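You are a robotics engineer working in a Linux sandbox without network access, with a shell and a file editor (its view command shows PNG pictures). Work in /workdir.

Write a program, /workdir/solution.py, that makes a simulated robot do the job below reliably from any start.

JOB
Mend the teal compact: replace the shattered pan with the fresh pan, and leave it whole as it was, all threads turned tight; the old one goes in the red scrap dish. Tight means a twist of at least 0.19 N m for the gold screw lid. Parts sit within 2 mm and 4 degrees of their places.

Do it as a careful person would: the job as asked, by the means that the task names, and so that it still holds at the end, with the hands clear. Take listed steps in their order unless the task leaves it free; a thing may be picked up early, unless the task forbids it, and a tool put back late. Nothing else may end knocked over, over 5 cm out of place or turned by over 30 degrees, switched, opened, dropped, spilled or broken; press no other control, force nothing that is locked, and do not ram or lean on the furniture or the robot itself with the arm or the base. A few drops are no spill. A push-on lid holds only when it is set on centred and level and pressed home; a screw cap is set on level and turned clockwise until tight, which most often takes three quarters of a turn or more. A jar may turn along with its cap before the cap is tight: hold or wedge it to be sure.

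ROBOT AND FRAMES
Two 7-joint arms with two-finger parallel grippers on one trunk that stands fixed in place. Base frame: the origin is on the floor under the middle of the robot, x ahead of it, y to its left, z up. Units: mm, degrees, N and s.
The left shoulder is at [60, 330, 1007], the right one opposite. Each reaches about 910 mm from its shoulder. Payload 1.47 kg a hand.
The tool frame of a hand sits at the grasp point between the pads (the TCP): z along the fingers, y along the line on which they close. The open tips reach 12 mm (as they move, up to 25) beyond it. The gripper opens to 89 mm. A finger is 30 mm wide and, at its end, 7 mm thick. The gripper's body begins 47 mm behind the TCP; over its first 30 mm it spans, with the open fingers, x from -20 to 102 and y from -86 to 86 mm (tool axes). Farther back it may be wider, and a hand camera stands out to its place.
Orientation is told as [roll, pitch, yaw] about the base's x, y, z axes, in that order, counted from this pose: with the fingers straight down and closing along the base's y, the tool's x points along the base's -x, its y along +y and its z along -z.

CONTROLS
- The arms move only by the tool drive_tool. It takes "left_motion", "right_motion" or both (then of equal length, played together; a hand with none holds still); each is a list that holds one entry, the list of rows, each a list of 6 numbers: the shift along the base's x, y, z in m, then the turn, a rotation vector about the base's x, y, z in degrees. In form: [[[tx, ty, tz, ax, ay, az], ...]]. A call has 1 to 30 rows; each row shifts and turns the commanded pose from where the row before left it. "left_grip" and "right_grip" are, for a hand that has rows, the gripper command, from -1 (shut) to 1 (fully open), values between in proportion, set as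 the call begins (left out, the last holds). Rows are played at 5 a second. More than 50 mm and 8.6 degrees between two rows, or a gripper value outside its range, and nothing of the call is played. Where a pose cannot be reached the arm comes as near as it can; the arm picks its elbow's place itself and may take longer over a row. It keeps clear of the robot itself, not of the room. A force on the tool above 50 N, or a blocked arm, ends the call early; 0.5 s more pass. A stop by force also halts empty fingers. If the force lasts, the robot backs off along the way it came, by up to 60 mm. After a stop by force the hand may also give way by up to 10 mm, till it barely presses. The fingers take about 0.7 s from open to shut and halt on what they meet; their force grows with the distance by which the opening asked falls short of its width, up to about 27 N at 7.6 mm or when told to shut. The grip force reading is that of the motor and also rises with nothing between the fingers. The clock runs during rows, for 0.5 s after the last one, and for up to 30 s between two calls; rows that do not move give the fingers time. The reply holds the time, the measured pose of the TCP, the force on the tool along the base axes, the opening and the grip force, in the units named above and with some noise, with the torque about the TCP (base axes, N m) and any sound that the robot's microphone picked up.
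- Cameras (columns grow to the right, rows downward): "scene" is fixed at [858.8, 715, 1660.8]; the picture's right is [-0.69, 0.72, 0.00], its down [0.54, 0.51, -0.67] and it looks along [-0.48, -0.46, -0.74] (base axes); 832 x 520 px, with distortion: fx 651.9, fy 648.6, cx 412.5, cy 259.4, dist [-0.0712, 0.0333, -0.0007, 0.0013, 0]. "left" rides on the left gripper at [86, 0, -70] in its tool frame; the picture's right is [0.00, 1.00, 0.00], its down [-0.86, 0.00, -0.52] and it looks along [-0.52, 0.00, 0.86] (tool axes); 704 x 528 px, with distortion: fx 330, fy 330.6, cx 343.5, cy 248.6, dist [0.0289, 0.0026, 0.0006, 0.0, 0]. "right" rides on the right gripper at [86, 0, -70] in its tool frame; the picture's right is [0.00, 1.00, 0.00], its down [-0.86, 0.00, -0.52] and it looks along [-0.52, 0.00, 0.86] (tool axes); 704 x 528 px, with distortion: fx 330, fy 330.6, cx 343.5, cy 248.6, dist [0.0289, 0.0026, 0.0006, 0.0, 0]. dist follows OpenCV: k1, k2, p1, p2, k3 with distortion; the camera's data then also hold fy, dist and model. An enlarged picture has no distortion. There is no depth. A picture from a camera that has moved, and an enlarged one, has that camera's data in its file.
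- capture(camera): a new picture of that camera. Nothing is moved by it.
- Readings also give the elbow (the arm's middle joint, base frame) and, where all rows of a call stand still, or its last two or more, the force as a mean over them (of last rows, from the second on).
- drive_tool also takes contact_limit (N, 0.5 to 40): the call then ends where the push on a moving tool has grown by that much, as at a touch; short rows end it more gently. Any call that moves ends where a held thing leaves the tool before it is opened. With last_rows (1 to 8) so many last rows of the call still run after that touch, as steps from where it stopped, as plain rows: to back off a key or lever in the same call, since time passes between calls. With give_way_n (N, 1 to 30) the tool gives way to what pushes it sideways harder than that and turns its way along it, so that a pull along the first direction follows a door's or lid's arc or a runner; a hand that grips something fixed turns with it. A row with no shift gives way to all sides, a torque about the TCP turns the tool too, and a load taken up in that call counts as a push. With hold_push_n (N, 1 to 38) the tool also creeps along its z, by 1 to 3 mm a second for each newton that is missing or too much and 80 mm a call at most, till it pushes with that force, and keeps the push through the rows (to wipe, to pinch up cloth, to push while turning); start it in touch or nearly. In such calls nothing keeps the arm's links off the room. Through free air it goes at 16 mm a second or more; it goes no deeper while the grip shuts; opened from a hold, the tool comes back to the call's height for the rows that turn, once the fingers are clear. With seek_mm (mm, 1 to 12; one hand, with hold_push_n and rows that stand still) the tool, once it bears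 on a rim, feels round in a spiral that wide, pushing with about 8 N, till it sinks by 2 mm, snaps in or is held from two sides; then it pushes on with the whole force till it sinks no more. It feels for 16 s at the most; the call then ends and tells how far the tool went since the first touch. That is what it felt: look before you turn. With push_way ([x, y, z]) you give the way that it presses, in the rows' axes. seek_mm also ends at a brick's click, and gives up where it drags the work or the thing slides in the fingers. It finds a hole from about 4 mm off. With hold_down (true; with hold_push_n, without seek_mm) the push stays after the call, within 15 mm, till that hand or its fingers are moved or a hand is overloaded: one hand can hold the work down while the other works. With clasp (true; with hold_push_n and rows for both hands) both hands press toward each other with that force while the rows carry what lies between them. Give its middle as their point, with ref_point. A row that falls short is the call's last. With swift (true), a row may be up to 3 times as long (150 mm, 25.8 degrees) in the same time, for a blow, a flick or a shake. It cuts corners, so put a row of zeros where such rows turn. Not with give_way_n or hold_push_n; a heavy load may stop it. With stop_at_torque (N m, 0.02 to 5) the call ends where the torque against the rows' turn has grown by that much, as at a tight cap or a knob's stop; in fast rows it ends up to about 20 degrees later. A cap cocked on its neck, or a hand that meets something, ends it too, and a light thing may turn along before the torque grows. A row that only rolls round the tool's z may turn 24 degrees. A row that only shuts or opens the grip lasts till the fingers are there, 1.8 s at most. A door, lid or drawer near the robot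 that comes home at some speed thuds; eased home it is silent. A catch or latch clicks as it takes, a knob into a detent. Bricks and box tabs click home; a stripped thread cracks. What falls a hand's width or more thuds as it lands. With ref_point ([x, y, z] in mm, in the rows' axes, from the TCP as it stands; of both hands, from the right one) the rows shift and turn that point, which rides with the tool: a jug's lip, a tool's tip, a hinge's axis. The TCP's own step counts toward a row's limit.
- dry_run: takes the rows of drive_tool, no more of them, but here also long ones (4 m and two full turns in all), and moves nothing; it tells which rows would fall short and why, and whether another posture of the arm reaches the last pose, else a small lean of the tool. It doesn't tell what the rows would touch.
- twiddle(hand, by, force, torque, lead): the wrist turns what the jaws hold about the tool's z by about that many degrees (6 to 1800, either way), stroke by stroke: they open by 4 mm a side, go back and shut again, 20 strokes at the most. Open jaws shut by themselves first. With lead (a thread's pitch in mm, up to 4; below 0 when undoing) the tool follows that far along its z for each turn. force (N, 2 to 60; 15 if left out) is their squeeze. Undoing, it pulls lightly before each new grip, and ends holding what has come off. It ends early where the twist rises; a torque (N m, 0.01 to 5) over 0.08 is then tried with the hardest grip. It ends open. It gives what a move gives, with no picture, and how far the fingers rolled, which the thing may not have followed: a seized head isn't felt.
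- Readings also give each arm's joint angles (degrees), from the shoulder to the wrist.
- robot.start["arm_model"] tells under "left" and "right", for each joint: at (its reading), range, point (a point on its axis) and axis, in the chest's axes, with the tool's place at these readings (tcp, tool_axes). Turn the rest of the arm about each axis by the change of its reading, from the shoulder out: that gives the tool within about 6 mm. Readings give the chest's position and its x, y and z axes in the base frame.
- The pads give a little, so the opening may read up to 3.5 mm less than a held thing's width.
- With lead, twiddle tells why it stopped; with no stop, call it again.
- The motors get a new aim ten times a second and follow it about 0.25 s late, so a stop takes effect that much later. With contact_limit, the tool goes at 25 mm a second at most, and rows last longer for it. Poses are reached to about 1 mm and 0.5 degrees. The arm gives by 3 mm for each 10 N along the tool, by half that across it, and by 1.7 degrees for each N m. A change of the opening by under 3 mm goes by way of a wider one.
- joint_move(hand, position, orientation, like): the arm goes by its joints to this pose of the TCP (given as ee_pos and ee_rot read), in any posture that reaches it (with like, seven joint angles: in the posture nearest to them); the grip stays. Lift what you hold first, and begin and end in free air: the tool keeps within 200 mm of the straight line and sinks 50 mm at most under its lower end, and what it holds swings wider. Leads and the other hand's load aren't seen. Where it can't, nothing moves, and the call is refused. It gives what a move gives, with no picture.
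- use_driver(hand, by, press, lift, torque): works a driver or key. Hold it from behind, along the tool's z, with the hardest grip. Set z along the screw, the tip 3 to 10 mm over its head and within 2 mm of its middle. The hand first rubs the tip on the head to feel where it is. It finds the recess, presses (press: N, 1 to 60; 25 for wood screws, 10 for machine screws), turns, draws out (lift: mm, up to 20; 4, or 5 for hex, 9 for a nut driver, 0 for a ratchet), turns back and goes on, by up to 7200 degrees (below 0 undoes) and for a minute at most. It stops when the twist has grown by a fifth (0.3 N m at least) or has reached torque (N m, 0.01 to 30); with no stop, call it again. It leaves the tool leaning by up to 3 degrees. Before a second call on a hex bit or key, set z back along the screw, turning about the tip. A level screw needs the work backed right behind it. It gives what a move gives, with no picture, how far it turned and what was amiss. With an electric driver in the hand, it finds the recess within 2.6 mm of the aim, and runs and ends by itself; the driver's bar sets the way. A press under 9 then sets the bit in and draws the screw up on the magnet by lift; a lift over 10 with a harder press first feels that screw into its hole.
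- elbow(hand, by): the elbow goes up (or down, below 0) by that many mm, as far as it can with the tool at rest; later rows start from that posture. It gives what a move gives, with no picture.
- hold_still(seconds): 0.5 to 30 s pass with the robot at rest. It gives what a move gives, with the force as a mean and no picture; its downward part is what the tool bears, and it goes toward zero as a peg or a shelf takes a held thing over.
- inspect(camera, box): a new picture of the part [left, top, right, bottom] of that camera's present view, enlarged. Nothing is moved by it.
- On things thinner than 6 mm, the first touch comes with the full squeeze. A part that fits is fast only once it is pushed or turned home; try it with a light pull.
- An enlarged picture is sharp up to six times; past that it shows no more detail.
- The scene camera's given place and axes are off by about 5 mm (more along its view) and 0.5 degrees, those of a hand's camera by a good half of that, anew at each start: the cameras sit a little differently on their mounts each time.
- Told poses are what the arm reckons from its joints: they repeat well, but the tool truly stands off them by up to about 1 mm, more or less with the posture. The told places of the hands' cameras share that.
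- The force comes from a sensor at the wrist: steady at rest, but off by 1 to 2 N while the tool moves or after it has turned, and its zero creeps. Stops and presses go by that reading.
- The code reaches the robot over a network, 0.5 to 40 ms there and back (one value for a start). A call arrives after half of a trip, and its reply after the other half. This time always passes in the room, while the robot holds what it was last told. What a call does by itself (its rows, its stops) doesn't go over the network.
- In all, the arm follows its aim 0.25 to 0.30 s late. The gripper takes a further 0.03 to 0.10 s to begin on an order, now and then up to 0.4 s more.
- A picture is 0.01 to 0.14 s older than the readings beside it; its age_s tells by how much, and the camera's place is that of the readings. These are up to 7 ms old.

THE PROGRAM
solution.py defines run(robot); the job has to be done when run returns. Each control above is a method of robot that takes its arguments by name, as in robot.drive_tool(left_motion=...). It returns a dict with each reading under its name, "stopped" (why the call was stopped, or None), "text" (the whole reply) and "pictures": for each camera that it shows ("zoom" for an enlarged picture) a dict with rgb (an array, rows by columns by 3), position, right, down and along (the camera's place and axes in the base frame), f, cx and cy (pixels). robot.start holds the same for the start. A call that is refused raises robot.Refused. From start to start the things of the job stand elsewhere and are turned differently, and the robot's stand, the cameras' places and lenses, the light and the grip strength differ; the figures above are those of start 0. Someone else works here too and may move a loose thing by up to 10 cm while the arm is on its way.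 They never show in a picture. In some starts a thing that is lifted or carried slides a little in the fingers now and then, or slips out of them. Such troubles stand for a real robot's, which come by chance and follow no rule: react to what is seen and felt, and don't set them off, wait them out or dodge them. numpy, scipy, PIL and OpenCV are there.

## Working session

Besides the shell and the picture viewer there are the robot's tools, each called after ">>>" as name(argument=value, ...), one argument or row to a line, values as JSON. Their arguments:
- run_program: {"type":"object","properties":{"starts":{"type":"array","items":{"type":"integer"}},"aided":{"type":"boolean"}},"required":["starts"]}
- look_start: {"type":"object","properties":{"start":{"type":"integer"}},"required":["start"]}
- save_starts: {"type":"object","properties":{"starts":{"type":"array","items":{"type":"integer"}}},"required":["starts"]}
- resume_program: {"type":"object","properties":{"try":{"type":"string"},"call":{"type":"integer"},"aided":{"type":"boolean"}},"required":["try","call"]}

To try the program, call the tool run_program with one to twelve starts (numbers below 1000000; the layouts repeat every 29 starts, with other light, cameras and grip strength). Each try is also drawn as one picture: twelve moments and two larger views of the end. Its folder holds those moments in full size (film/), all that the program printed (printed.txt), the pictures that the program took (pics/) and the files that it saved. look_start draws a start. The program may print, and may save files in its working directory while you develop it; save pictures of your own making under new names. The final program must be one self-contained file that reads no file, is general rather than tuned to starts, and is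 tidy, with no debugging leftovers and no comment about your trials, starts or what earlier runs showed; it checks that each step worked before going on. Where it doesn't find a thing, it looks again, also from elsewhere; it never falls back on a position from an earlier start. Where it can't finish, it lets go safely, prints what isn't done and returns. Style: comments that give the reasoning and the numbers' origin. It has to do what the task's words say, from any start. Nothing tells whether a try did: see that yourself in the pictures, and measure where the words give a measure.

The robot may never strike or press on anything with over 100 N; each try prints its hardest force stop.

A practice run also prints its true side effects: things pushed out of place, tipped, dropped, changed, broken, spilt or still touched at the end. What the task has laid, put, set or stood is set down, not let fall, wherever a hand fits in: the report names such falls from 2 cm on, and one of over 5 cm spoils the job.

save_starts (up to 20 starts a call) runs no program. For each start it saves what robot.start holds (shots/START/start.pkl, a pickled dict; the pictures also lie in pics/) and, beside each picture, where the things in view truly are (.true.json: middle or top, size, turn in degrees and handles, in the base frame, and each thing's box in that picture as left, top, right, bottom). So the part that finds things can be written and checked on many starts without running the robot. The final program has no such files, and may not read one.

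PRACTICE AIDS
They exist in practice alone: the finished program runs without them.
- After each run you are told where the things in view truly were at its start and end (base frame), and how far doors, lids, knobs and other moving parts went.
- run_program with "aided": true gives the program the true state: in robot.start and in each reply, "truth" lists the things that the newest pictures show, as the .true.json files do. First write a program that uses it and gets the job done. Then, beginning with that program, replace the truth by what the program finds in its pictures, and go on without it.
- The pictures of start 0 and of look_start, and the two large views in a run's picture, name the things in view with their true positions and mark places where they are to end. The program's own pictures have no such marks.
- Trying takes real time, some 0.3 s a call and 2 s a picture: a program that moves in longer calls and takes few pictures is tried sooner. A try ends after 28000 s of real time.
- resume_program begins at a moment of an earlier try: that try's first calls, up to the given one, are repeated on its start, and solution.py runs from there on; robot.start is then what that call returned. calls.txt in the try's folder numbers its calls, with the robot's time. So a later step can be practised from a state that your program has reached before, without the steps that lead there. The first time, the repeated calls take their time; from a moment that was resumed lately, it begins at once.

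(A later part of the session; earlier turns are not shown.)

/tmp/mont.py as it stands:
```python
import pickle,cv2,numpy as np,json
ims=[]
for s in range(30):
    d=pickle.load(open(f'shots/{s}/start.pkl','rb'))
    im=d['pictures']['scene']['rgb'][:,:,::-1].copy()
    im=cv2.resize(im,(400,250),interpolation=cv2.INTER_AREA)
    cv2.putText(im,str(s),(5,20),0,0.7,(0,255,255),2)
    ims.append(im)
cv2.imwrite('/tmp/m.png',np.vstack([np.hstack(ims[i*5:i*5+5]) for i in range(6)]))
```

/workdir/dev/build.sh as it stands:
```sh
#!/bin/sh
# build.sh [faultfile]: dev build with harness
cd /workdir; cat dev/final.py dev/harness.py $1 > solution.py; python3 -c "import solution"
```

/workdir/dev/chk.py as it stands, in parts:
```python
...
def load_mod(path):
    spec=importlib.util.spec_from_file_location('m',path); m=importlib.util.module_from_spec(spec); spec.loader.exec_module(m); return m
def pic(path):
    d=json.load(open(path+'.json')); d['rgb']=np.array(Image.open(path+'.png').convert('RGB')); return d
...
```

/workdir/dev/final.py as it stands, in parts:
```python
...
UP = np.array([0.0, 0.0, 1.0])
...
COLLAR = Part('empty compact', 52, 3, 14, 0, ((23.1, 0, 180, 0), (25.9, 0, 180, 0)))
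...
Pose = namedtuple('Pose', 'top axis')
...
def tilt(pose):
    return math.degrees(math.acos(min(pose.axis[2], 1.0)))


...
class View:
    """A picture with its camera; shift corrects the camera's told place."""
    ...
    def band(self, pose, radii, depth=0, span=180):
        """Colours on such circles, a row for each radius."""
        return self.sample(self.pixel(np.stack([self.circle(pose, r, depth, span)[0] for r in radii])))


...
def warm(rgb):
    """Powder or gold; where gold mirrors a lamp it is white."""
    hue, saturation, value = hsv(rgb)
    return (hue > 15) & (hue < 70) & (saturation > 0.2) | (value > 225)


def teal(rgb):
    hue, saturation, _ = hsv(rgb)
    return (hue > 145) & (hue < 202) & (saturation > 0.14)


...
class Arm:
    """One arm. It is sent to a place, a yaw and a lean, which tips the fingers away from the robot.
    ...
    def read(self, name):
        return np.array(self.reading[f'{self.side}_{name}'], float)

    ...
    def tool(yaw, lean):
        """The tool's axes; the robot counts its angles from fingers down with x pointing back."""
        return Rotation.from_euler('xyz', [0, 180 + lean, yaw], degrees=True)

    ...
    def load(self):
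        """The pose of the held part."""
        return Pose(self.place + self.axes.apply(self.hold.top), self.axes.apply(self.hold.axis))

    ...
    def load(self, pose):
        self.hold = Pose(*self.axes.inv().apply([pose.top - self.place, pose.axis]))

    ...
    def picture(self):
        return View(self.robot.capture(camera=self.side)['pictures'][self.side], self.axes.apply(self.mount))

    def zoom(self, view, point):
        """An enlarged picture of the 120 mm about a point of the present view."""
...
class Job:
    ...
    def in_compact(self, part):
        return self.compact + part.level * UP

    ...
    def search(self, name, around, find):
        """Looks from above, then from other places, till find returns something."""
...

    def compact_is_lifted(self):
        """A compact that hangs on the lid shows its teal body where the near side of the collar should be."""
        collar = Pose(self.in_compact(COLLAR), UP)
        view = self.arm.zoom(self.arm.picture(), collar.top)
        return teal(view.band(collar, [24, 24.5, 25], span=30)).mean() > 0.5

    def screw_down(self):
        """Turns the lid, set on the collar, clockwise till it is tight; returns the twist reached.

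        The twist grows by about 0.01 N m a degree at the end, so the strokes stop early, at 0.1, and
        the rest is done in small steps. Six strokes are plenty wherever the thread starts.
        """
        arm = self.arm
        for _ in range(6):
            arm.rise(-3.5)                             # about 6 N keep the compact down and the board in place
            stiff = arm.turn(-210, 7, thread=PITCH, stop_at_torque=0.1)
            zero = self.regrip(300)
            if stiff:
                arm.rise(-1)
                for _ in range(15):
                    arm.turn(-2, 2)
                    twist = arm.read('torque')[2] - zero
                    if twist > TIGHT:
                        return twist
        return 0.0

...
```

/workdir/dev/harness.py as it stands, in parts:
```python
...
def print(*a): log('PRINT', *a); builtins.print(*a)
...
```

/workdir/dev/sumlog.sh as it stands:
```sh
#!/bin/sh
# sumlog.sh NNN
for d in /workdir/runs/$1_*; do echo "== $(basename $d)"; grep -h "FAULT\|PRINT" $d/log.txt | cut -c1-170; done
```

>>> run_program(
  starts=[214788,1111,610009,331876,202,2007],
  aided=true,
)

```text
start 214788: the program ran to its end; ended at 417 s after 343 calls; force stops 0; side effects: square compact was pushed out of place; picture: runs/061_start214788/film.png
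truly, at the start (base frame, mm): fresh pan middle [628.0, 65.0, 780.0], turned -90.0 degrees; gold screw lid middle [628.0, -50.0, 786.0], turned -90.0 degrees; shattered pan middle [628.0, -50.0, 784.0], turned -90.0 degrees; scrap dish top [616.0, -175.0, 772.0], turned -90.0 degrees; red scrap dish middle [616.0, -175.0, 776.0], turned -90.0 degrees; small work board middle [588.0, -50.0, 767.0], turned -90.0 degrees; teal compact middle [628.0, -50.0, 775.0], turned -90.0 degrees
truly, at the end (base frame, mm): fresh pan middle [628.0, 65.0, 780.0], turned -90.0 degrees; gold screw lid middle [549.0, 0.0, 788.0], turned 171.0 degrees; shattered pan middle [549.0, 0.0, 784.0], turned -91.0 degrees; scrap dish top [616.0, -175.0, 772.0], turned -90.0 degrees; red scrap dish middle [616.0, -175.0, 776.0], turned -90.0 degrees; small work board middle [588.0, -50.0, 767.0], turned -90.0 degrees; teal compact middle [549.0, 0.0, 775.0], turned -90.0 degrees
truly, parts that move: palette lid turns from 0 (shut) to 180 (open) degrees: 180 at the start, 180 to 180 on the way, 180 at the end
While trying to take off the gold lid: the gold lid did not come to rest at the expected height.
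While trying to put the shattered pan in the red dish: a finger met something beside the shattered pan.
While trying to put the shattered pan in the red dish: a finger met something beside the shattered pan.
While trying to put the shattered pan in the red dish: the fingers did not close on the shattered pan (opening 56 mm).
While trying to put the shattered pan in the red dish: a finger met something beside the shattered pan.
While trying to put the shattered pan in the red dish: the fingers did not close on the shattered pan (opening 56 mm).
While trying to put the shattered pan in the red dish: the fingers did not close on the shattered pan (opening 56 mm).
While trying to put the shattered pan in the red dish: the fingers did not close on the shattered pan (opening 57 mm).
While trying to put the shattered pan in the red dish: the fingers did not close on the shattered pan (opening 56 mm).
Stopped: 8 attempts to put the shattered pan in the red dish failed. Not done: put the shattered pan in the red dish; set the fresh pan into the compact; screw the gold lid on tight.

start 1111: the program ran to its end; ended at 284 s after 241 calls; force stops 0; side effects: none; picture: runs/061_start1111/film.png
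truly, at the start (base frame, mm): fresh pan middle [628.0, 165.0, 780.0], turned -90.0 degrees; gold screw lid middle [628.0, 50.0, 786.0], turned -90.0 degrees; shattered pan middle [628.0, 50.0, 784.0], turned -90.0 degrees; scrap dish top [616.0, -75.0, 772.0], turned -90.0 degrees; red scrap dish middle [616.0, -75.0, 776.0], turned -90.0 degrees; small work board middle [588.0, 50.0, 767.0], turned -90.0 degrees; teal compact middle [628.0, 50.0, 775.0], turned -90.0 degrees
truly, at the end (base frame, mm): fresh pan middle [628.0, 50.0, 784.0], turned -102.0 degrees; gold screw lid middle [628.0, 50.0, 786.0], turned 1.0 degrees; shattered pan middle [610.0, -75.0, 777.0], turned -88.0 degrees; scrap dish top [616.0, -75.0, 772.0], turned -90.0 degrees; red scrap dish middle [616.0, -75.0, 776.0], turned -90.0 degrees; small work board middle [588.0, 50.0, 767.0], turned -90.0 degrees; teal compact middle [628.0, 50.0, 775.0], turned -91.0 degrees
truly, parts that move: palette lid turns from 0 (shut) to 180 (open) degrees: 180 at the start, 180 to 180 on the way, 180 at the end
While trying to put the shattered pan in the red dish: the dish is not where it was.
The compact is mended; its lid was tightened with 0.28 N m.

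start 610009: the program ran to its end; ended at 398 s after 330 calls; force stops 0; side effects: none; picture: runs/061_start610009/film.png
truly, at the start (base frame, mm): fresh pan middle [628.0, 165.0, 780.0], turned -90.0 degrees; gold screw lid middle [628.0, 50.0, 786.0], turned -90.0 degrees; shattered pan middle [628.0, 50.0, 784.0], turned -90.0 degrees; scrap dish top [616.0, -75.0, 772.0], turned -90.0 degrees; red scrap dish middle [616.0, -75.0, 776.0], turned -90.0 degrees; small work board middle [588.0, 50.0, 767.0], turned -90.0 degrees; teal compact middle [628.0, 50.0, 775.0], turned -90.0 degrees
truly, at the end (base frame, mm): fresh pan middle [628.0, 49.0, 784.0], turned -106.0 degrees; gold screw lid middle [628.0, 50.0, 786.0], turned 88.0 degrees; shattered pan middle [617.0, -80.0, 777.0], turned -87.0 degrees; scrap dish top [616.0, -75.0, 772.0], turned -90.0 degrees; red scrap dish middle [616.0, -75.0, 776.0], turned -90.0 degrees; small work board middle [588.0, 50.0, 767.0], turned -90.0 degrees; teal compact middle [628.0, 50.0, 775.0], turned -91.0 degrees
truly, parts that move: palette lid turns from 0 (shut) to 180 (open) degrees: 180 at the start, 180 to 180 on the way, 180 at the end
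While trying to take off the gold lid: the lid is still on its thread.
While trying to put the shattered pan in the red dish: the dish is not where it was.
While trying to put the shattered pan in the red dish: the shattered pan left the fingers.
The compact is mended; its lid was tightened with 0.29 N m.

start 331876: the program ran to its end; ended at 326 s after 283 calls; force stops 0; side effects: none; picture: runs/061_start331876/film.png
truly, at the start (base frame, mm): fresh pan middle [678.0, 215.0, 780.0], turned -90.0 degrees; gold screw lid middle [678.0, 100.0, 786.0], turned -90.0 degrees; shattered pan middle [678.0, 100.0, 784.0], turned -90.0 degrees; scrap dish top [666.0, -25.0, 772.0], turned -90.0 degrees; small work board middle [638.0, 100.0, 767.0], turned -90.0 degrees; teal compact middle [678.0, 100.0, 775.0], turned -90.0 degrees; red scrap dish middle [666.0, -25.0, 776.0], turned -90.0 degrees
truly, at the end (base frame, mm): fresh pan middle [680.0, 98.0, 784.0], turned -92.0 degrees; gold screw lid middle [680.0, 99.0, 786.0], turned -124.0 degrees; shattered pan middle [667.0, -28.0, 777.0], turned -90.0 degrees; scrap dish top [667.0, -26.0, 772.0], turned -90.0 degrees; small work board middle [640.0, 99.0, 767.0], turned -90.0 degrees; teal compact middle [680.0, 99.0, 775.0], turned -91.0 degrees
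truly, parts that move: palette lid turns from 0 (shut) to 180 (open) degrees: 180 at the start, 180 to 180 on the way, 180 at the end
While trying to put the shattered pan in the red dish: the dish is not where it was.
While trying to set the fresh pan into the compact: the fresh pan did not come to rest at the expected height.
While trying to screw the gold lid on tight: the gold lid did not come to rest at the expected height.
The compact is mended; its lid was tightened with 0.30 N m.

start 202: the program ran to its end; ended at 386 s after 316 calls; force stops 0; side effects: none; picture: runs/061_start202/film.png
truly, at the start (base frame, mm): fresh pan middle [678.0, 115.0, 780.0], turned -90.0 degrees; gold screw lid middle [678.0, 0.0, 786.0], turned -90.0 degrees; shattered pan middle [678.0, 0.0, 784.0], turned -90.0 degrees; scrap dish top [666.0, -125.0, 772.0], turned -90.0 degrees; red scrap dish middle [666.0, -125.0, 776.0], turned -90.0 degrees; small work board middle [638.0, 0.0, 767.0], turned -90.0 degrees; teal compact middle [678.0, 0.0, 775.0], turned -90.0 degrees
truly, at the end (base frame, mm): fresh pan middle [679.0, -1.0, 784.0], turned -90.0 degrees; gold screw lid middle [679.0, 0.0, 786.0], turned -109.0 degrees; shattered pan middle [669.0, -126.0, 777.0], turned -91.0 degrees; scrap dish top [667.0, -125.0, 772.0], turned -90.0 degrees; red scrap dish middle [667.0, -125.0, 776.0], turned -90.0 degrees
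truly, parts that move: palette lid turns from 0 (shut) to 180 (open) degrees: 180 at the start, 180 to 180 on the way, 180 at the end
While trying to take off the gold lid: the lid is still on its thread.
While trying to take off the gold lid: the lid is still on its thread.
While trying to take off the gold lid: the lid is still on its thread.
While trying to take off the gold lid: the lid is still on its thread.
While trying to set the fresh pan into the compact: the fresh pan did not come to rest at the expected height.
The compact is mended; its lid was tightened with 0.30 N m.

start 2007: the program ran to its end; ended at 272 s after 231 calls; force stops 0; side effects: none; picture: runs/061_start2007/film.png
truly, at the start (base frame, mm): fresh pan middle [678.0, 215.0, 780.0], turned -90.0 degrees; gold screw lid middle [678.0, 100.0, 786.0], turned -90.0 degrees; shattered pan middle [678.0, 100.0, 784.0], turned -90.0 degrees; scrap dish top [666.0, -25.0, 772.0], turned -90.0 degrees; red scrap dish middle [666.0, -25.0, 776.0], turned -90.0 degrees
truly, at the end (base frame, mm): fresh pan middle [680.0, 100.0, 784.0], turned -91.0 degrees; gold screw lid middle [680.0, 100.0, 786.0], turned -46.0 degrees; shattered pan middle [669.0, -27.0, 777.0], turned -89.0 degrees; scrap dish top [668.0, -25.0, 772.0], turned -90.0 degrees; small work board middle [640.0, 100.0, 767.0], turned -90.0 degrees; teal compact middle [680.0, 100.0, 775.0], turned -91.0 degrees
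truly, parts that move: palette lid turns from 0 (shut) to 180 (open) degrees: 180 at the start, 180 to 180 on the way, 180 at the end
While trying to take off the gold lid: the lid is still on its thread.
While trying to set the fresh pan into the compact: the fresh pan did not come to rest at the expected height.
The compact is mended; its lid was tightened with 0.28 N m.
```

```bash
cd /workdir && cp dev/final.py solution.py && sh dev/sumlog.sh 061
```

```text
== 061_start1111
FAULT wrong dish [-54.3   3.5   0. ]
PRINT While trying to put the shattered pan in the red dish: the dish is not where it was.
FAULT wrong place fresh pan [-59.8  21.3   0. ]
FAULT offset fresh pan [-2.4  0.7  0. ]
FAULT wrong place gold lid [ 56.8 -33.    0. ]
FAULT offset gold lid [-3.4 -2.9  0. ]
PRINT The compact is mended; its lid was tightened with 0.28 N m.
== 061_start2007
FAULT short stroke
PRINT While trying to take off the gold lid: the lid is still on its thread.
FAULT wrong place fresh pan [ 79.2 -22.9   0. ]
FAULT offset fresh pan [ 4.  -1.5  0. ]
PRINT While trying to set the fresh pan into the compact: the fresh pan did not come to rest at the expected height.
FAULT wrong place gold lid [40.1 71.   0. ]
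FAULT offset gold lid [0.8 3.1 0. ]
PRINT The compact is mended; its lid was tightened with 0.28 N m.
== 061_start202
FAULT short stroke
PRINT While trying to take off the gold lid: the lid is still on its thread.
FAULT wrong place gold lid [-90.7 -20.6   0. ]
PRINT While trying to take off the gold lid: the lid is still on its thread.
PRINT While trying to take off the gold lid: the lid is still on its thread.
PRINT While trying to take off the gold lid: the lid is still on its thread.
FAULT wrong place fresh pan [71.3 68.1  0. ]
FAULT offset fresh pan [ 1.4 -3.3  0. ]
PRINT While trying to set the fresh pan into the compact: the fresh pan did not come to rest at the expected height.
FAULT offset gold lid [ 3.4 -0.5  0. ]
PRINT The compact is mended; its lid was tightened with 0.30 N m.
== 061_start214788
FAULT short stroke
PRINT While trying to take off the gold lid: the gold lid did not come to rest at the expected height.
PRINT While trying to put the shattered pan in the red dish: a finger met something beside the shattered pan.
FAULT wrong dish [-14.2 -37.6   0. ]
PRINT While trying to put the shattered pan in the red dish: a finger met something beside the shattered pan.
PRINT While trying to put the shattered pan in the red dish: the fingers did not close on the shattered pan (opening 56 mm).
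PRINT While trying to put the shattered pan in the red dish: a finger met something beside the shattered pan.
PRINT While trying to put the shattered pan in the red dish: the fingers did not close on the shattered pan (opening 56 mm).
PRINT While trying to put the shattered pan in the red dish: the fingers did not close on the shattered pan (opening 56 mm).
PRINT While trying to put the shattered pan in the red dish: the fingers did not close on the shattered pan (opening 57 mm).
PRINT While trying to put the shattered pan in the red dish: the fingers did not close on the shattered pan (opening 56 mm).
PRINT Stopped: 8 attempts to put the shattered pan in the red dish failed. Not done: put the shattered pan in the red dish; set the fresh pan into the compact; screw the 
== 061_start331876
FAULT wrong dish [-42.6  23.2   0. ]
PRINT While trying to put the shattered pan in the red dish: the dish is not where it was.
FAULT wrong place fresh pan [12.4 92.4  0. ]
FAULT offset fresh pan [3.5 2.8 0. ]
PRINT While trying to set the fresh pan into the compact: the fresh pan did not come to rest at the expected height.
FAULT wrong place gold lid [39.4 54.7  0. ]
FAULT offset gold lid [-1.2  4.   0. ]
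PRINT While trying to screw the gold lid on tight: the gold lid did not come to rest at the expected height.
PRINT The compact is mended; its lid was tightened with 0.30 N m.
== 061_start610009
FAULT short stroke
PRINT While trying to take off the gold lid: the lid is still on its thread.
FAULT wrong dish [ 45.9 -33.4   0. ]
PRINT While trying to put the shattered pan in the red dish: the dish is not where it was.
PRINT While trying to put the shattered pan in the red dish: the shattered pan left the fingers.
FAULT wrong place fresh pan [-8.6 90.5  0. ]
FAULT offset fresh pan [ 1.2 -2.8  0. ]
FAULT wrong place gold lid [-54.9 -23.3   0. ]
FAULT offset gold lid [3.  2.9 0. ]
PRINT The compact is mended; its lid was tightened with 0.29 N m.
```

```bash
cd /workdir && grep -n -A14 "FAULT short" runs/061_start214788/log.txt | cut -c1-260; ls runs/061_start214788/pics | sed -n 20,60p | tr '\n' ' '; grep -n -A14 "FAULT short" runs/061_start610009/log.txt | cut -c1-260
```

```text
31:FAULT short stroke
32-34 r unscrew/turn/turn 51.9 [628.9, -51.2, 804.9] [-0.2, 0.0, 140.1] F [-0.2, -0.9, 1.9] T -0.05 gap 56.1  
33-35 r regrip/release/set_gap 52.8 [628.0, -51.0, 803.8] [-0.2, 0.0, 140.1] F [-0.2, -0.2, -0.4] T -0.01 gap 70.4  
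34-36 r take_lid/unscrew/regrip 53.5 [629.5, -51.4, 805.8] [-0.2, 0.0, 140.1] F [0.2, 0.1, -0.7] T -0.01 gap 70.4  
35-37 r regrip/turn/turn 54.6 [629.6, -51.1, 806.3] [0.2, 0.0, 95.7] F [-0.1, -0.1, 0.4] T 0.0 gap 70.4  
36-38 r take_lid/unscrew/regrip 55.4 [628.5, -51.8, 805.2] [0.2, 0.1, 95.9] F [-0.1, -0.3, -0.2] T 0.0 gap 70.4  
37-39 r regrip/grip/set_gap 56.8 [629.0, -51.7, 805.7] [0.1, 0.0, 95.9] F [-0.5, -0.8, 2.4] T 0.0 gap 56.4  
38-40 r take_lid/unscrew/rise 57.5 [629.2, -51.7, 805.6] [0.1, 0.0, 95.9] F [-1.0, -1.1, 4.4] T 0.01 gap 56.4  
39-41 r unscrew/turn/turn 62.1 [628.8, -50.9, 807.2] [0.0, 0.0, -43.7] F [0.2, -1.3, 4.2] T -0.02 gap 56.4 ['screw [628.0, -50.0, 788.0] y171.0 t0'] 
40-42 r take_lid/lift/rise 63.2 [627.8, -50.6, 817.9] [-0.3, 0.2, -43.8] F [-0.3, 0.4, -0.3] T 0.01 gap 56.4 ['screw [627.0, -50.0, 799.0] y171.0 t1', 'shatt [627.0, -50.0, 795.0] y-90.0 t1', 'teal [627.0, -50.0, 786.0] y-90.0 t1'] 
41-45 r lay_aside/stop_short_of/carry 64.2 [594.5, -45.2, 818.9] [0.3, -0.1, -43.9] F [-0.8, 0.4, 0.6] T 0.01 gap 56.4 ['screw [594.0, -44.0, 800.0] y171.0 t0', 'shatt [594.0, -44.0, 796.0] y-90.0 t0', 'teal [594.0, -44.0, 787.0] y-90.0 t0'] 
42-47 r set_down/set_down/carry 65.3 [550.7, -3.3, 818.7] [0.2, -0.1, -43.9] F [0.3, -0.1, 0.5] T 0.01 gap 56.4 ['screw [550.0, -2.0, 800.0] y171.0 t0', 'shatt [550.0, -2.0, 796.0] y-90.0 t0', 'teal [550.0, -3.0, 787.0] y-90.0 t0'] 
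43-49 inspect ['screw [550.0, -3.0, 799.0] y171.0 t0', 'shatt [550.0, -3.0, 796.0] y-90.0 t0']
44-  LOOK r gold lid [550.9  -3.6 806.8] tilt 0.6 err [ 0.9 -0.6  0.8] q [0.8] mount [-0.9 -0.5 -2.5]
45-50 r set_down/set_down/come_down 67.5 [550.4, -2.0, 807.0] [-0.2, 0.1, -43.9] F [-0.6, -0.1, 0.0] T 0.0 gap 56.4 ['screw [550.0, -1.0, 788.0] y171.0 t1', 'shatt [550.0, -1.0, 784.0] y-90.0 t0', 'teal [550.0, -2.0, 775.0] y-90.0 t0'] stopped in row 5 (right 
017_right.png 018_zoom.json 018_zoom.png 026_right.json 026_right.png 029_right.json 029_right.png 030_zoom.json 030_zoom.png 031_zoom.json 031_zoom.png 033_right.json 033_right.png 034_zoom.json 034_zoom.png 053_right.json 053_right.png 054_zoom.json 054_zoom.png 056_right.json 056_right.png 058_right.json 058_right.png 059_zoom.json 059_zoom.png 067_right.json 067_right.png 068_zoom.json 068_zoom.png 072_right.json 072_right.png 073_zoom.json 073_zoom.png 076_right.json 076_right.png 078_right.json 078_right.png 079_zoom.json 079_zoom.png 080_zoom.json 080_zoom.png 38:FAULT short stroke
39-41 r unscrew/turn/turn 66.1 [628.1, 50.2, 804.8] [0.1, 0.3, 147.6] F [0.2, -0.2, 3.4] T -0.05 gap 56.8 ['screw [628.0, 50.0, 788.0] y174.0 t0'] 
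40-42 r take_lid/lift/rise 67.3 [628.1, 49.7, 817.4] [0.1, 0.4, 147.5] F [0.2, -0.5, -0.2] T -0.01 gap 56.8 ['screw [628.0, 49.0, 800.0] y174.0 t0', 'shatt [628.0, 49.0, 797.0] y-90.0 t0', 'teal [628.0, 49.0, 788.0] y-90.0 t0'] 
41-45 r put_down_here/feel_down/rise 70.9 [627.8, 49.7, 804.9] [0.1, 0.4, 147.5] F [0.6, 0.5, -0.1] T -0.01 gap 56.8 ['screw [628.0, 49.0, 788.0] y174.0 t0', 'shatt [628.0, 49.0, 784.0] y-90.0 t0', 'teal [628.0, 49.0, 775.0] y-90.0 t0'] stopped in row 15 (righ
42-46 r put_down_here/feel_down/rise 72.2 [627.8, 49.7, 804.9] [0.1, 0.4, 147.5] F [0.2, 0.2, 0.7] T 0.0 gap 56.8  stopped in row 4 (right hand): the force on the tool changed by as much as was asked; the commanded pose now lies on the row's line, as far along
43-47 r let_go/release/set_gap 73.1 [627.8, 49.6, 804.8] [0.1, 0.4, 147.5] F [0.0, 0.1, 0.2] T 0.01 gap 70.7  
44-48 r put_down_here/let_go/rise 74.0 [627.9, 49.7, 830.3] [0.1, 0.4, 147.5] F [-0.2, 0.2, 0.9] T 0.01 gap 70.7  
45-PRINT While trying to take off the gold lid: the lid is still on its thread.
46-49 r locate/hover/rise 74.8 [627.7, 49.5, 835.1] [0.1, 0.4, 147.5] F [-0.2, -0.3, -0.1] T 0.0 gap 70.7  
47-50 r locate/hover 75.5 [629.0, 50.2, 835.3] [0.0, -0.1, 147.5] F [-0.4, 0.0, 0.1] T -0.01 gap 70.7  
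48-  LOOK r gold lid [628.8  49.2 795.2] tilt 0.4 err [0.8 0.2 0.2] q [0.87] mount [-0.7 -1.8  1.5]
49-53 r unscrew/locate/hover 77.4 [629.2, 49.0, 837.5] [0.0, -0.1, 163.7] F [-0.3, 0.1, -0.1] T 0.0 gap 70.7  
50-  LOOK r gold lid [628.8  49.1 794.9] tilt 0.4 err [ 0.8  0.1 -0.1] q [0.87] mount [-0.7 -1.8  1.5]
51-56 r take_lid/unscrew/close_in 78.9 [629.1, 49.1, 837.1] [0.0, -0.1, 163.6] F [-0.1, 0.1, 0.3] T 0.0 gap 70.7  
52-57 r unscrew/close_in/come_down 81.2 [628.2, 48.9, 811.2] [0.0, -0.1, 163.6] F [0.1, -0.3, -0.2] T 0.0 gap 70.7  
```

```bash
cd /workdir && ls runs/061_start214788/pics | grep -E "^0(4|5|6|7)" | grep png | tr '\n' ' '; echo; ls runs/061_start610009/pics | grep png | sed -n 1,40p | tr '\n' ' '; echo; ls runs/060_start214788/pics | grep png | sed -n 1,30p | tr '\n' ' '; cat dev/mont.py
```

```text
053_right.png 054_zoom.png 056_right.png 058_right.png 059_zoom.png 067_right.png 068_zoom.png 072_right.png 073_zoom.png 076_right.png 078_right.png 079_zoom.png 
000_left.png 000_right.png 000_scene.png 006_right.png 007_zoom.png 010_right.png 011_zoom.png 013_right.png 014_zoom.png 017_right.png 018_zoom.png 026_right.png 028_right.png 029_zoom.png 031_zoom.png 033_right.png 034_zoom.png 052_right.png 053_zoom.png 061_right.png 062_zoom.png 065_right.png 066_zoom.png 086_right.png 087_zoom.png 089_right.png 091_right.png 092_zoom.png 103_right.png 104_zoom.png 107_right.png 109_right.png 110_zoom.png 118_right.png 122_right.png 124_right.png 125_zoom.png 134_right.png 135_zoom.png 136_right.png 
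000_left.png 000_right.png 000_scene.png 006_right.png 007_zoom.png 010_right.png 011_zoom.png 013_right.png 014_zoom.png 017_right.png 018_zoom.png 026_right.png 028_right.png 029_zoom.png 031_zoom.png 033_right.png 034_zoom.png 054_right.png 055_zoom.png 057_right.png 064_right.png 065_zoom.png 069_right.png 070_zoom.png 073_right.png 074_zoom.png 075_zoom.png 084_right.png 086_right.png 087_zoom.png import sys,cv2,numpy as np
# usage: mont.py out cols scale rot files...
out,cols,scale,rot=sys.argv[1],int(sys.argv[2]),float(sys.argv[3]),int(sys.argv[4])
ims=[]
for f in sys.argv[5:]:
    im=cv2.imread(f)
    if rot: im=im[::-1,::-1].copy()
    im=cv2.resize(im,None,fx=scale,fy=scale,interpolation=cv2.INTER_AREA if scale<1 else cv2.INTER_CUBIC)
    cv2.putText(im,'/'.join(f.split('/')[-3:]).replace('pics/',''),(5,15),0,0.45,(0,255,255),1)
    ims.append(im)
h=max(i.shape[0] for i in ims); w=max(i.shape[1] for i in ims)
rows=(len(ims)+cols-1)//cols
M=np.zeros((rows*h,cols*w,3),np.uint8)
for k,i in enumerate(ims):
    M[k//cols*h:k//cols*h+i.shape[0],k%cols*w:k%cols*w+i.shape[1]]=i
cv2.imwrite(out,M)
```

```bash
cd /workdir && python3 dev/mont.py dev/mlift.png 3 0.8 0 runs/061_start214788/pics/053_right.png runs/061_start214788/pics/054_zoom.png runs/060_start214788/pics/055_zoom.png runs/061_start610009/pics/052_right.png runs/061_start610009/pics/053_zoom.png runs/061_start214788/pics/059_zoom.png
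```

```text
(no output)
```

View /workdir/dev/mlift.png

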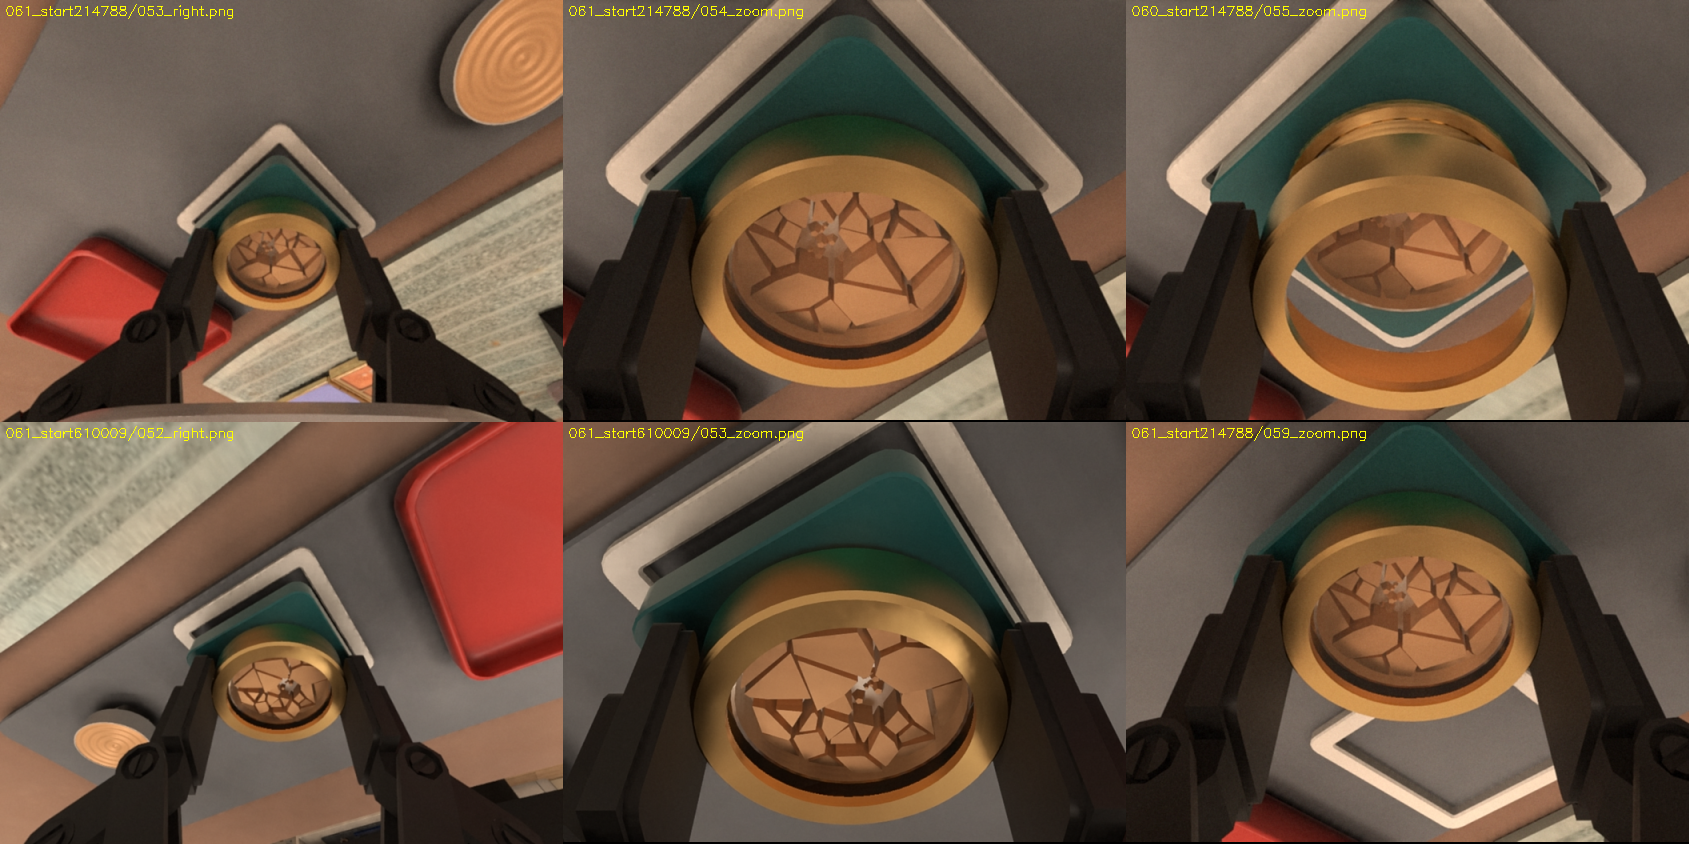

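```bash
cd /workdir && cat > dev/t27.py <<'E'
import sys,glob,re,json,pickle,numpy as np
sys.path.insert(0,'dev')
from chk import load_mod,pic
from scipy.spatial.transform import Rotation
S=load_mod('dev/final.py')
rows=[]
for d in sorted(glob.glob('runs/*')):
    n=int(d.split('/')[1][:3])
    if n<30: continue
    try: L=open(d+'/log.txt').read().split('\n')
    except: continue
    mount={}; comp=None
    zs=[f[:-5] for f in sorted(glob.glob(d+'/pics/*_zoom.json'))]
    for i,l in enumerate(L):
        m=re.match(r'\s+LOOK (\w) (.*?) \[(.*?)\] tilt.*mount \[(.*?)\]',l)
        if m: mount[m[1]]=np.array(m[4].split(),float); last=np.array(m[3].split(),float)
        m=re.match(r'\d+ (\w) take_lid/lift/rise \S+ \[(.*?)\] \[(.*?)\]',l)
        if m:
            pos=np.array(m[2].split(','),float); rot=np.array(m[3].split(','),float)
            t=re.search(r"teal \[(.*?)\]",l); lifted=bool(t and float(t[1].split(',')[2])>779)
            ax=Rotation.from_euler('xyz',rot,degrees=True)*S.Arm.tool(0,0)
            eye=pos+ax.apply([86,0,-70])
            c=[z for z in zs if np.linalg.norm(np.array(json.load(open(z+'.json'))['position'])-eye)<6]
            if not c: continue
            z=min(c,key=lambda z:np.linalg.norm(np.array(json.load(open(z+'.json'))['position'])-eye))
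            rows.append((z,lifted,ax.apply(mount[m[1]]),last))
pickle.dump(rows,open('dev/t27.pkl','wb')); print(len(rows),sum(r[1] for r in rows))
E
python3 dev/t27.py; cat > dev/t28.py <<'E'
import sys,pickle,numpy as np
sys.path.insert(0,'dev')
from chk import load_mod,pic
S=load_mod('dev/final.py')
G=[(1,1,1),(1.07,1,0.93),(1.07,0.96,0.97),(0.93,1,1.08),(1.0,1.07,0.92),(0.92,1.04,1.04)]
out=[]
for z,lifted,shift,last in pickle.load(open('dev/t27.pkl','rb')):
    p=pic(z); r=[]
    V=S.View(p,shift); collar=S.Pose(np.array([last[0],last[1],last[2]-11]),S.UP)
    b0=V.band(collar,[24,24.5,25],span=30)
    for g in G:
        b=np.clip(b0*np.array(g,np.float32),0,255)
        r.append([S.teal(b).mean(),(b[...,1]>b[...,0]).mean(),(b[...,1]>1.1*b[...,0]).mean(),1-S.warm(b).mean()])
    out.append((lifted,z,np.array(r)))
for want in (True,False):
    A=np.array([o[2] for o in out if o[0]==want]); print('lifted',want,len(A))
    print(' min',A.min((0,1)).round(2),'max',A.max((0,1)).round(2), 'raw min',A[:,0].min(0).round(2),'raw max',A[:,0].max(0).round(2))
for o in out:
    if o[0] or o[2][:,1].max()>0.2: print(o[0],o[1],o[2].min(0).round(2),o[2].max(0).round(2))
E
python3 dev/t28.py
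```

```text
73 7
lifted True 7
 min [0. 1. 1. 1.] max [1. 1. 1. 1.] raw min [0.15 1.   1.   1.  ] raw max [1. 1. 1. 1.]
lifted False 66
 min [0. 0. 0. 0.] max [0.   0.3  0.1  0.17] raw min [0. 0. 0. 0.] raw max [0.   0.1  0.03 0.05]
True runs/043_start202/pics/054_zoom [1. 1. 1. 1.] [1. 1. 1. 1.]
True runs/043_start404/pics/054_zoom [1. 1. 1. 1.] [1. 1. 1. 1.]
True runs/043_start505/pics/056_zoom [1. 1. 1. 1.] [1. 1. 1. 1.]
True runs/061_start2007/pics/056_zoom [1. 1. 1. 1.] [1. 1. 1. 1.]
True runs/061_start202/pics/054_zoom [1. 1. 1. 1.] [1. 1. 1. 1.]
True runs/061_start214788/pics/054_zoom [0. 1. 1. 1.] [0.38 1.   1.   1.  ]
False runs/061_start331876/pics/057_zoom [0.   0.03 0.02 0.03] [0.   0.3  0.1  0.17]
True runs/061_start610009/pics/053_zoom [0.6 1.  1.  1. ] [1. 1. 1. 1.]
```

```bash
cd /workdir && grep -n -A62 "FAULT short" runs/061_start202/log.txt | cut -c1-250 | grep -v "come_down\|regrip"
```

```text
31:FAULT short stroke
32-34 r unscrew/turn/turn 54.8 [677.8, 0.0, 803.3] [0.0, 0.2, 142.1] F [-3.8, -0.8, 2.7] T -0.02 gap 56.0  
38-40 r take_lid/unscrew/rise 61.2 [677.8, 0.6, 803.9] [0.5, 0.1, 98.3] F [-1.0, -0.5, 2.0] T 0.0 gap 56.4  
39-41 r unscrew/turn/turn 65.5 [678.7, -0.4, 805.2] [0.2, -0.2, -42.2] F [1.2, -1.1, 3.0] T -0.08 gap 56.4 ['screw [678.0, 0.0, 788.0] y173.0 t0'] 
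40-42 r take_lid/lift/rise 66.7 [678.4, 0.9, 817.0] [0.0, 0.0, -42.2] F [0.8, 0.0, 0.0] T -0.05 gap 56.4 ['screw [678.0, 1.0, 800.0] y173.0 t0', 'shatt [678.0, 1.0, 796.0] y-90.0 t0', 'teal [678.0, 1.0, 787.0] y-90.0 t0'] 
41-45 r put_down_here/feel_down/rise 69.4 [678.8, 0.1, 808.3] [0.1, 0.0, -42.2] F [0.7, 0.8, 0.0] T 0.0 gap 56.4 ['screw [678.0, 1.0, 791.0] y173.0 t0', 'shatt [678.0, 1.0, 787.0] y-90.0 t0', 'teal [678.0, 1.0, 778.0] y-90.0 t0'] stopped in row 10 (r
42-46 r put_down_here/feel_down/rise 70.5 [678.8, 0.1, 808.2] [0.0, 0.0, -42.2] F [-0.3, -0.6, -0.1] T -0.01 gap 56.4  stopped in row 3 (right hand): the force on the tool changed by as much as was asked; the commanded pose now lies on the row's line
43-47 r let_go/release/set_gap 71.5 [678.8, 0.1, 808.3] [0.0, 0.0, -42.2] F [0.2, -0.3, -0.4] T -0.01 gap 70.4 ['screw [678.0, 0.0, 789.0] y173.0 t3', 'shatt [678.0, 0.0, 785.0] y-90.0 t3', 'teal [678.0, 0.0, 776.0] y-90.0 t3'] 
44-48 r put_down_here/let_go/rise 72.3 [678.5, 0.5, 833.0] [0.1, 0.0, -42.2] F [-0.6, -0.4, -0.1] T 0.0 gap 70.4  
45-PRINT While trying to take off the gold lid: the lid is still on its thread.
46-49 r locate/hover 73.1 [677.8, 0.1, 835.0] [0.1, 0.0, -42.2] F [0.4, -0.1, -1.0] T -0.01 gap 70.4  
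47-  LOOK r gold lid [678.   -0.4 795.3] tilt 2.6 err [-0.  -0.4 -0.7] q [0.81] mount [ 1.4  1.  -2.8]
48-FAULT wrong place gold lid [-90.7 -20.6   0. ]
49-52 r pick_up/locate/hover 77.6 [587.0, -21.0, 836.4] [0.1, 0.2, -164.7] F [-1.7, -0.5, -2.3] T 0.07 gap 70.4  
50-  LOOK r gold lid [679.   -0.4 796.1] tilt 7.3 err [ 1.  -0.4  0.1] q [0.52, 0.27] mount [ 1.4  1.  -2.8]
51-55 r pick_up/locate/hover 81.4 [678.4, -0.2, 837.7] [-0.4, -0.2, 163.2] F [-1.6, -0.6, -1.8] T 0.06 gap 70.4  
52-  LOOK r gold lid [678.   -0.3 795.9] tilt 2.5 err [ 0.  -0.3 -0.1] q [0.87] mount [ 1.4  1.  -2.8]
53-58 r pick_up/locate/hover 85.4 [678.5, -0.2, 837.5] [0.2, 0.1, -91.9] F [-1.2, -0.8, -1.5] T 0.03 gap 70.4  
54-  LOOK r gold lid [677.9  -0.2 795.6] tilt 2.6 err [-0.1 -0.2 -0.4] q [0.83] mount [ 1.4  1.  -2.8]
55-61 r pick_up/pick_up/close_in 86.8 [677.6, -0.2, 837.5] [0.2, 0.1, -91.8] F [-1.1, -0.5, -0.9] T 0.03 gap 70.4  
58-64 r close_in/grip/set_gap 91.6 [678.4, 0.1, 806.1] [-0.4, -0.2, -91.8] F [-0.2, -0.1, -0.3] T 0.0 gap 56.4 ['screw [678.0, 0.0, 789.0] y173.0 t2', 'shatt [678.0, 0.0, 785.0] y-90.0 t2', 'teal [678.0, 0.0, 776.0] y-90.0 t2'] 
59-65 r pick_up/lift/rise 92.8 [678.5, 0.9, 820.2] [-0.4, -0.2, -91.8] F [0.3, -0.3, -0.6] T 0.01 gap 56.4 ['screw [678.0, 0.0, 803.0] y173.0 t2', 'shatt [678.0, 1.0, 799.0] y-90.0 t2', 'teal [678.0, 1.0, 790.0] y-90.0 t2'] 
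60-68 r put_down_here/feel_down/rise 96.6 [677.9, 0.4, 806.6] [-0.4, -0.3, -91.8] F [-0.2, -0.3, -0.3] T 0.01 gap 56.4 ['screw [678.0, 0.0, 789.0] y173.0 t3', 'shatt [678.0, 0.0, 786.0] y-90.0 t3', 'teal [678.0, 1.0, 777.0] y-90.0 t3'] stopped in row
61-69 r put_down_here/feel_down/rise 97.9 [678.0, 0.3, 806.5] [-0.4, -0.2, -91.8] F [0.1, -0.2, 0.1] T 0.0 gap 56.4  stopped in row 4 (right hand): the force on the tool changed by as much as was asked; the commanded pose now lies on the row's line, 
62-70 r let_go/release/set_gap 98.8 [677.9, 0.3, 806.4] [-0.4, -0.2, -91.8] F [-0.2, 0.1, -0.1] T 0.01 gap 70.8  
63-71 r put_down_here/let_go/rise 99.9 [677.7, 0.3, 831.2] [-0.5, -0.2, -91.8] F [-0.5, -0.2, -0.8] T 0.0 gap 70.8  
64-PRINT While trying to take off the gold lid: the lid is still on its thread.
65-72 r locate/hover/rise 100.7 [677.9, 0.5, 837.7] [-0.4, -0.2, -91.8] F [-0.3, 0.0, -0.5] T 0.0 gap 70.8  
66-73 r locate/hover 101.4 [677.3, -0.6, 838.0] [0.2, 0.1, -91.8] F [-0.1, -0.2, -0.3] T 0.0 gap 70.8  
67-  LOOK r gold lid [677.6  -0.1 795.8] tilt 3.0 err [-0.4 -0.1 -0.2] q [0.83] mount [ 1.4  1.  -2.8]
68-76 r pick_up/locate/hover 103.5 [678.2, 0.3, 837.9] [-0.1, 0.1, -122.1] F [-1.1, -0.4, -0.6] T 0.02 gap 70.8  
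69-  LOOK r gold lid [677.7  -0.2 795.8] tilt 3.0 err [-0.3 -0.2 -0.2] q [0.89] mount [ 1.4  1.  -2.8]
70-79 r pick_up/pick_up/close_in 104.9 [678.1, 0.3, 837.8] [-0.1, 0.1, -121.9] F [-0.7, -0.5, -0.7] T 0.01 gap 70.8  
73-82 r close_in/grip/set_gap 109.6 [677.6, 0.0, 806.1] [0.1, 0.1, -121.9] F [-0.2, -0.1, 0.6] T 0.0 gap 56.8 ['shatt [678.0, 0.0, 785.0] y-90.0 t3', 'teal [678.0, 0.0, 776.0] y-90.0 t3'] 
74-83 r pick_up/lift/rise 110.8 [677.6, 0.2, 818.7] [0.0, 0.2, -121.9] F [-0.1, 0.0, -1.0] T -0.02 gap 56.8 ['screw [678.0, 0.0, 802.0] y173.0 t3', 'shatt [678.0, 0.0, 798.0] y-90.0 t3', 'teal [678.0, 1.0, 789.0] y-90.0 t3'] 
75-86 r put_down_here/feel_down/rise 114.4 [677.7, 0.1, 806.6] [0.0, 0.1, -121.9] F [0.4, -0.2, 0.3] T 0.01 gap 56.8 ['screw [678.0, 0.0, 789.0] y173.0 t3', 'shatt [678.0, 0.0, 786.0] y-90.0 t3', 'teal [678.0, 1.0, 777.0] y-90.0 t3'] stopped in row 1
76-87 r put_down_here/feel_down/rise 115.7 [677.8, 0.1, 806.5] [0.0, 0.1, -121.9] F [0.4, 0.1, 0.3] T 0.01 gap 56.8  stopped in row 4 (right hand): the force on the tool changed by as much as was asked; the commanded pose now lies on the row's line, 
77-88 r let_go/release/set_gap 116.6 [677.7, 0.2, 806.4] [0.0, 0.1, -121.9] F [-0.2, 0.2, 0.0] T 0.0 gap 70.8  
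78-89 r put_down_here/let_go/rise 118.2 [677.3, -0.1, 831.0] [0.0, 0.1, -121.9] F [-0.2, -0.1, -0.1] T 0.0 gap 70.8  
79-PRINT While trying to take off the gold lid: the lid is still on its thread.
80-90 r locate/hover/rise 119.7 [677.3, -0.1, 837.9] [0.0, 0.1, -121.9] F [-0.2, -0.3, -0.6] T -0.01 gap 70.8  
81-91 r locate/hover 120.5 [678.3, -0.2, 838.2] [0.0, 0.1, -121.9] F [-0.3, -0.2, -0.7] T 0.0 gap 70.8  
82-  LOOK r gold lid [677.6  -0.2 795.9] tilt 2.9 err [-0.4 -0.2 -0.1] q [0.88] mount [ 1.4  1.  -2.8]
83-94 r pick_up/locate/hover 122.2 [677.0, 0.0, 837.5] [0.0, 0.1, -107.0] F [-0.1, 0.2, -0.2] T -0.01 gap 70.8  
84-  LOOK r gold lid [677.6  -0.1 795.7] tilt 2.9 err [-0.4 -0.1 -0.3] q [0.89] mount [ 1.4  1.  -2.8]
85-97 r pick_up/pick_up/close_in 123.6 [677.1, 0.0, 837.6] [0.0, 0.1, -107.1] F [0.1, 0.4, -0.7] T -0.01 gap 70.8  
88-100 r close_in/grip/set_gap 128.4 [678.6, 0.5, 806.6] [0.0, -0.5, -107.1] F [0.4, 0.0, -0.4] T -0.01 gap 56.0 ['screw [678.0, 0.0, 789.0] y173.0 t2', 'shatt [678.0, 0.0, 785.0] y-90.0 t2', 'teal [678.0, 0.0, 776.0] y-90.0 t2'] 
89-101 r pick_up/lift/rise 129.5 [678.2, 0.7, 819.6] [0.0, -0.4, -107.1] F [0.5, 0.0, -1.0] T -0.01 gap 56.0 ['screw [678.0, 0.0, 802.0] y173.0 t2', 'shatt [678.0, -1.0, 798.0] y-90.0 t2', 'teal [678.0, 0.0, 789.0] y-90.0 t2'] 
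90-104 r put_down_here/feel_down/rise 133.1 [678.6, 0.6, 806.7] [0.0, -0.4, -107.1] F [-0.8, -0.3, 0.1] T 0.01 gap 56.0 ['screw [678.0, 0.0, 789.0] y173.0 t2', 'shatt [679.0, 0.0, 785.0] y-90.0 t2', 'teal [678.0, 0.0, 776.0] y-90.0 t2'] stopped in ro
91-105 r put_down_here/feel_down/rise 134.3 [678.6, 0.6, 806.6] [0.0, -0.4, -107.1] F [-0.1, 0.0, 0.1] T -0.01 gap 56.0  stopped in row 3 (right hand): the force on the tool changed by as much as was asked; the commanded pose now lies on the row's li
92-106 r let_go/release/set_gap 135.3 [678.6, 0.6, 806.6] [0.0, -0.4, -107.1] F [0.0, 0.1, -0.1] T 0.0 gap 70.4  
93-107 r put_down_here/let_go/rise 136.8 [678.3, -0.4, 830.5] [0.0, -0.4, -107.2] F [0.0, -0.1, -0.1] T 0.0 gap 70.4  
```

```bash
cd /workdir && python3 - <<'E'
p='dev/final.py'; s=open(p).read()
old=s[s.index("    def compact_is_lifted(self):"):s.index("    def screw_down(self):")]
new='''    def compact_is_lifted(self):
        """Where the near side of the collar should be, a compact that hangs on the lid shows its teal body
        or the lid mirroring it. Both are more green than red, which the gold collar is in no light."""
        collar = Pose(self.in_compact(COLLAR), UP)
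        rgb = self.arm.zoom(self.arm.picture(), collar.top).band(collar, [24, 24.5, 25], span=30)
        return (rgb[..., 1] > 1.1 * rgb[..., 0]).mean() > 0.5

'''
s=s.replace(old,new); open(p,'w').write(s)
E
awk 'length>120{print FILENAME": "FNR}' dev/final.py; grep -n "teal(" dev/final.py; cp dev/final.py dev/final_v12.py; sh dev/build.sh dev/f_misc.py
```

```text
165:def teal(rgb):
257:def stands_on_teal(view, part, pose):
266:    return teal(body / cast).mean() > 0.2
623:            if pose and stands_on_teal(self.arm.close_up, part, pose):
```

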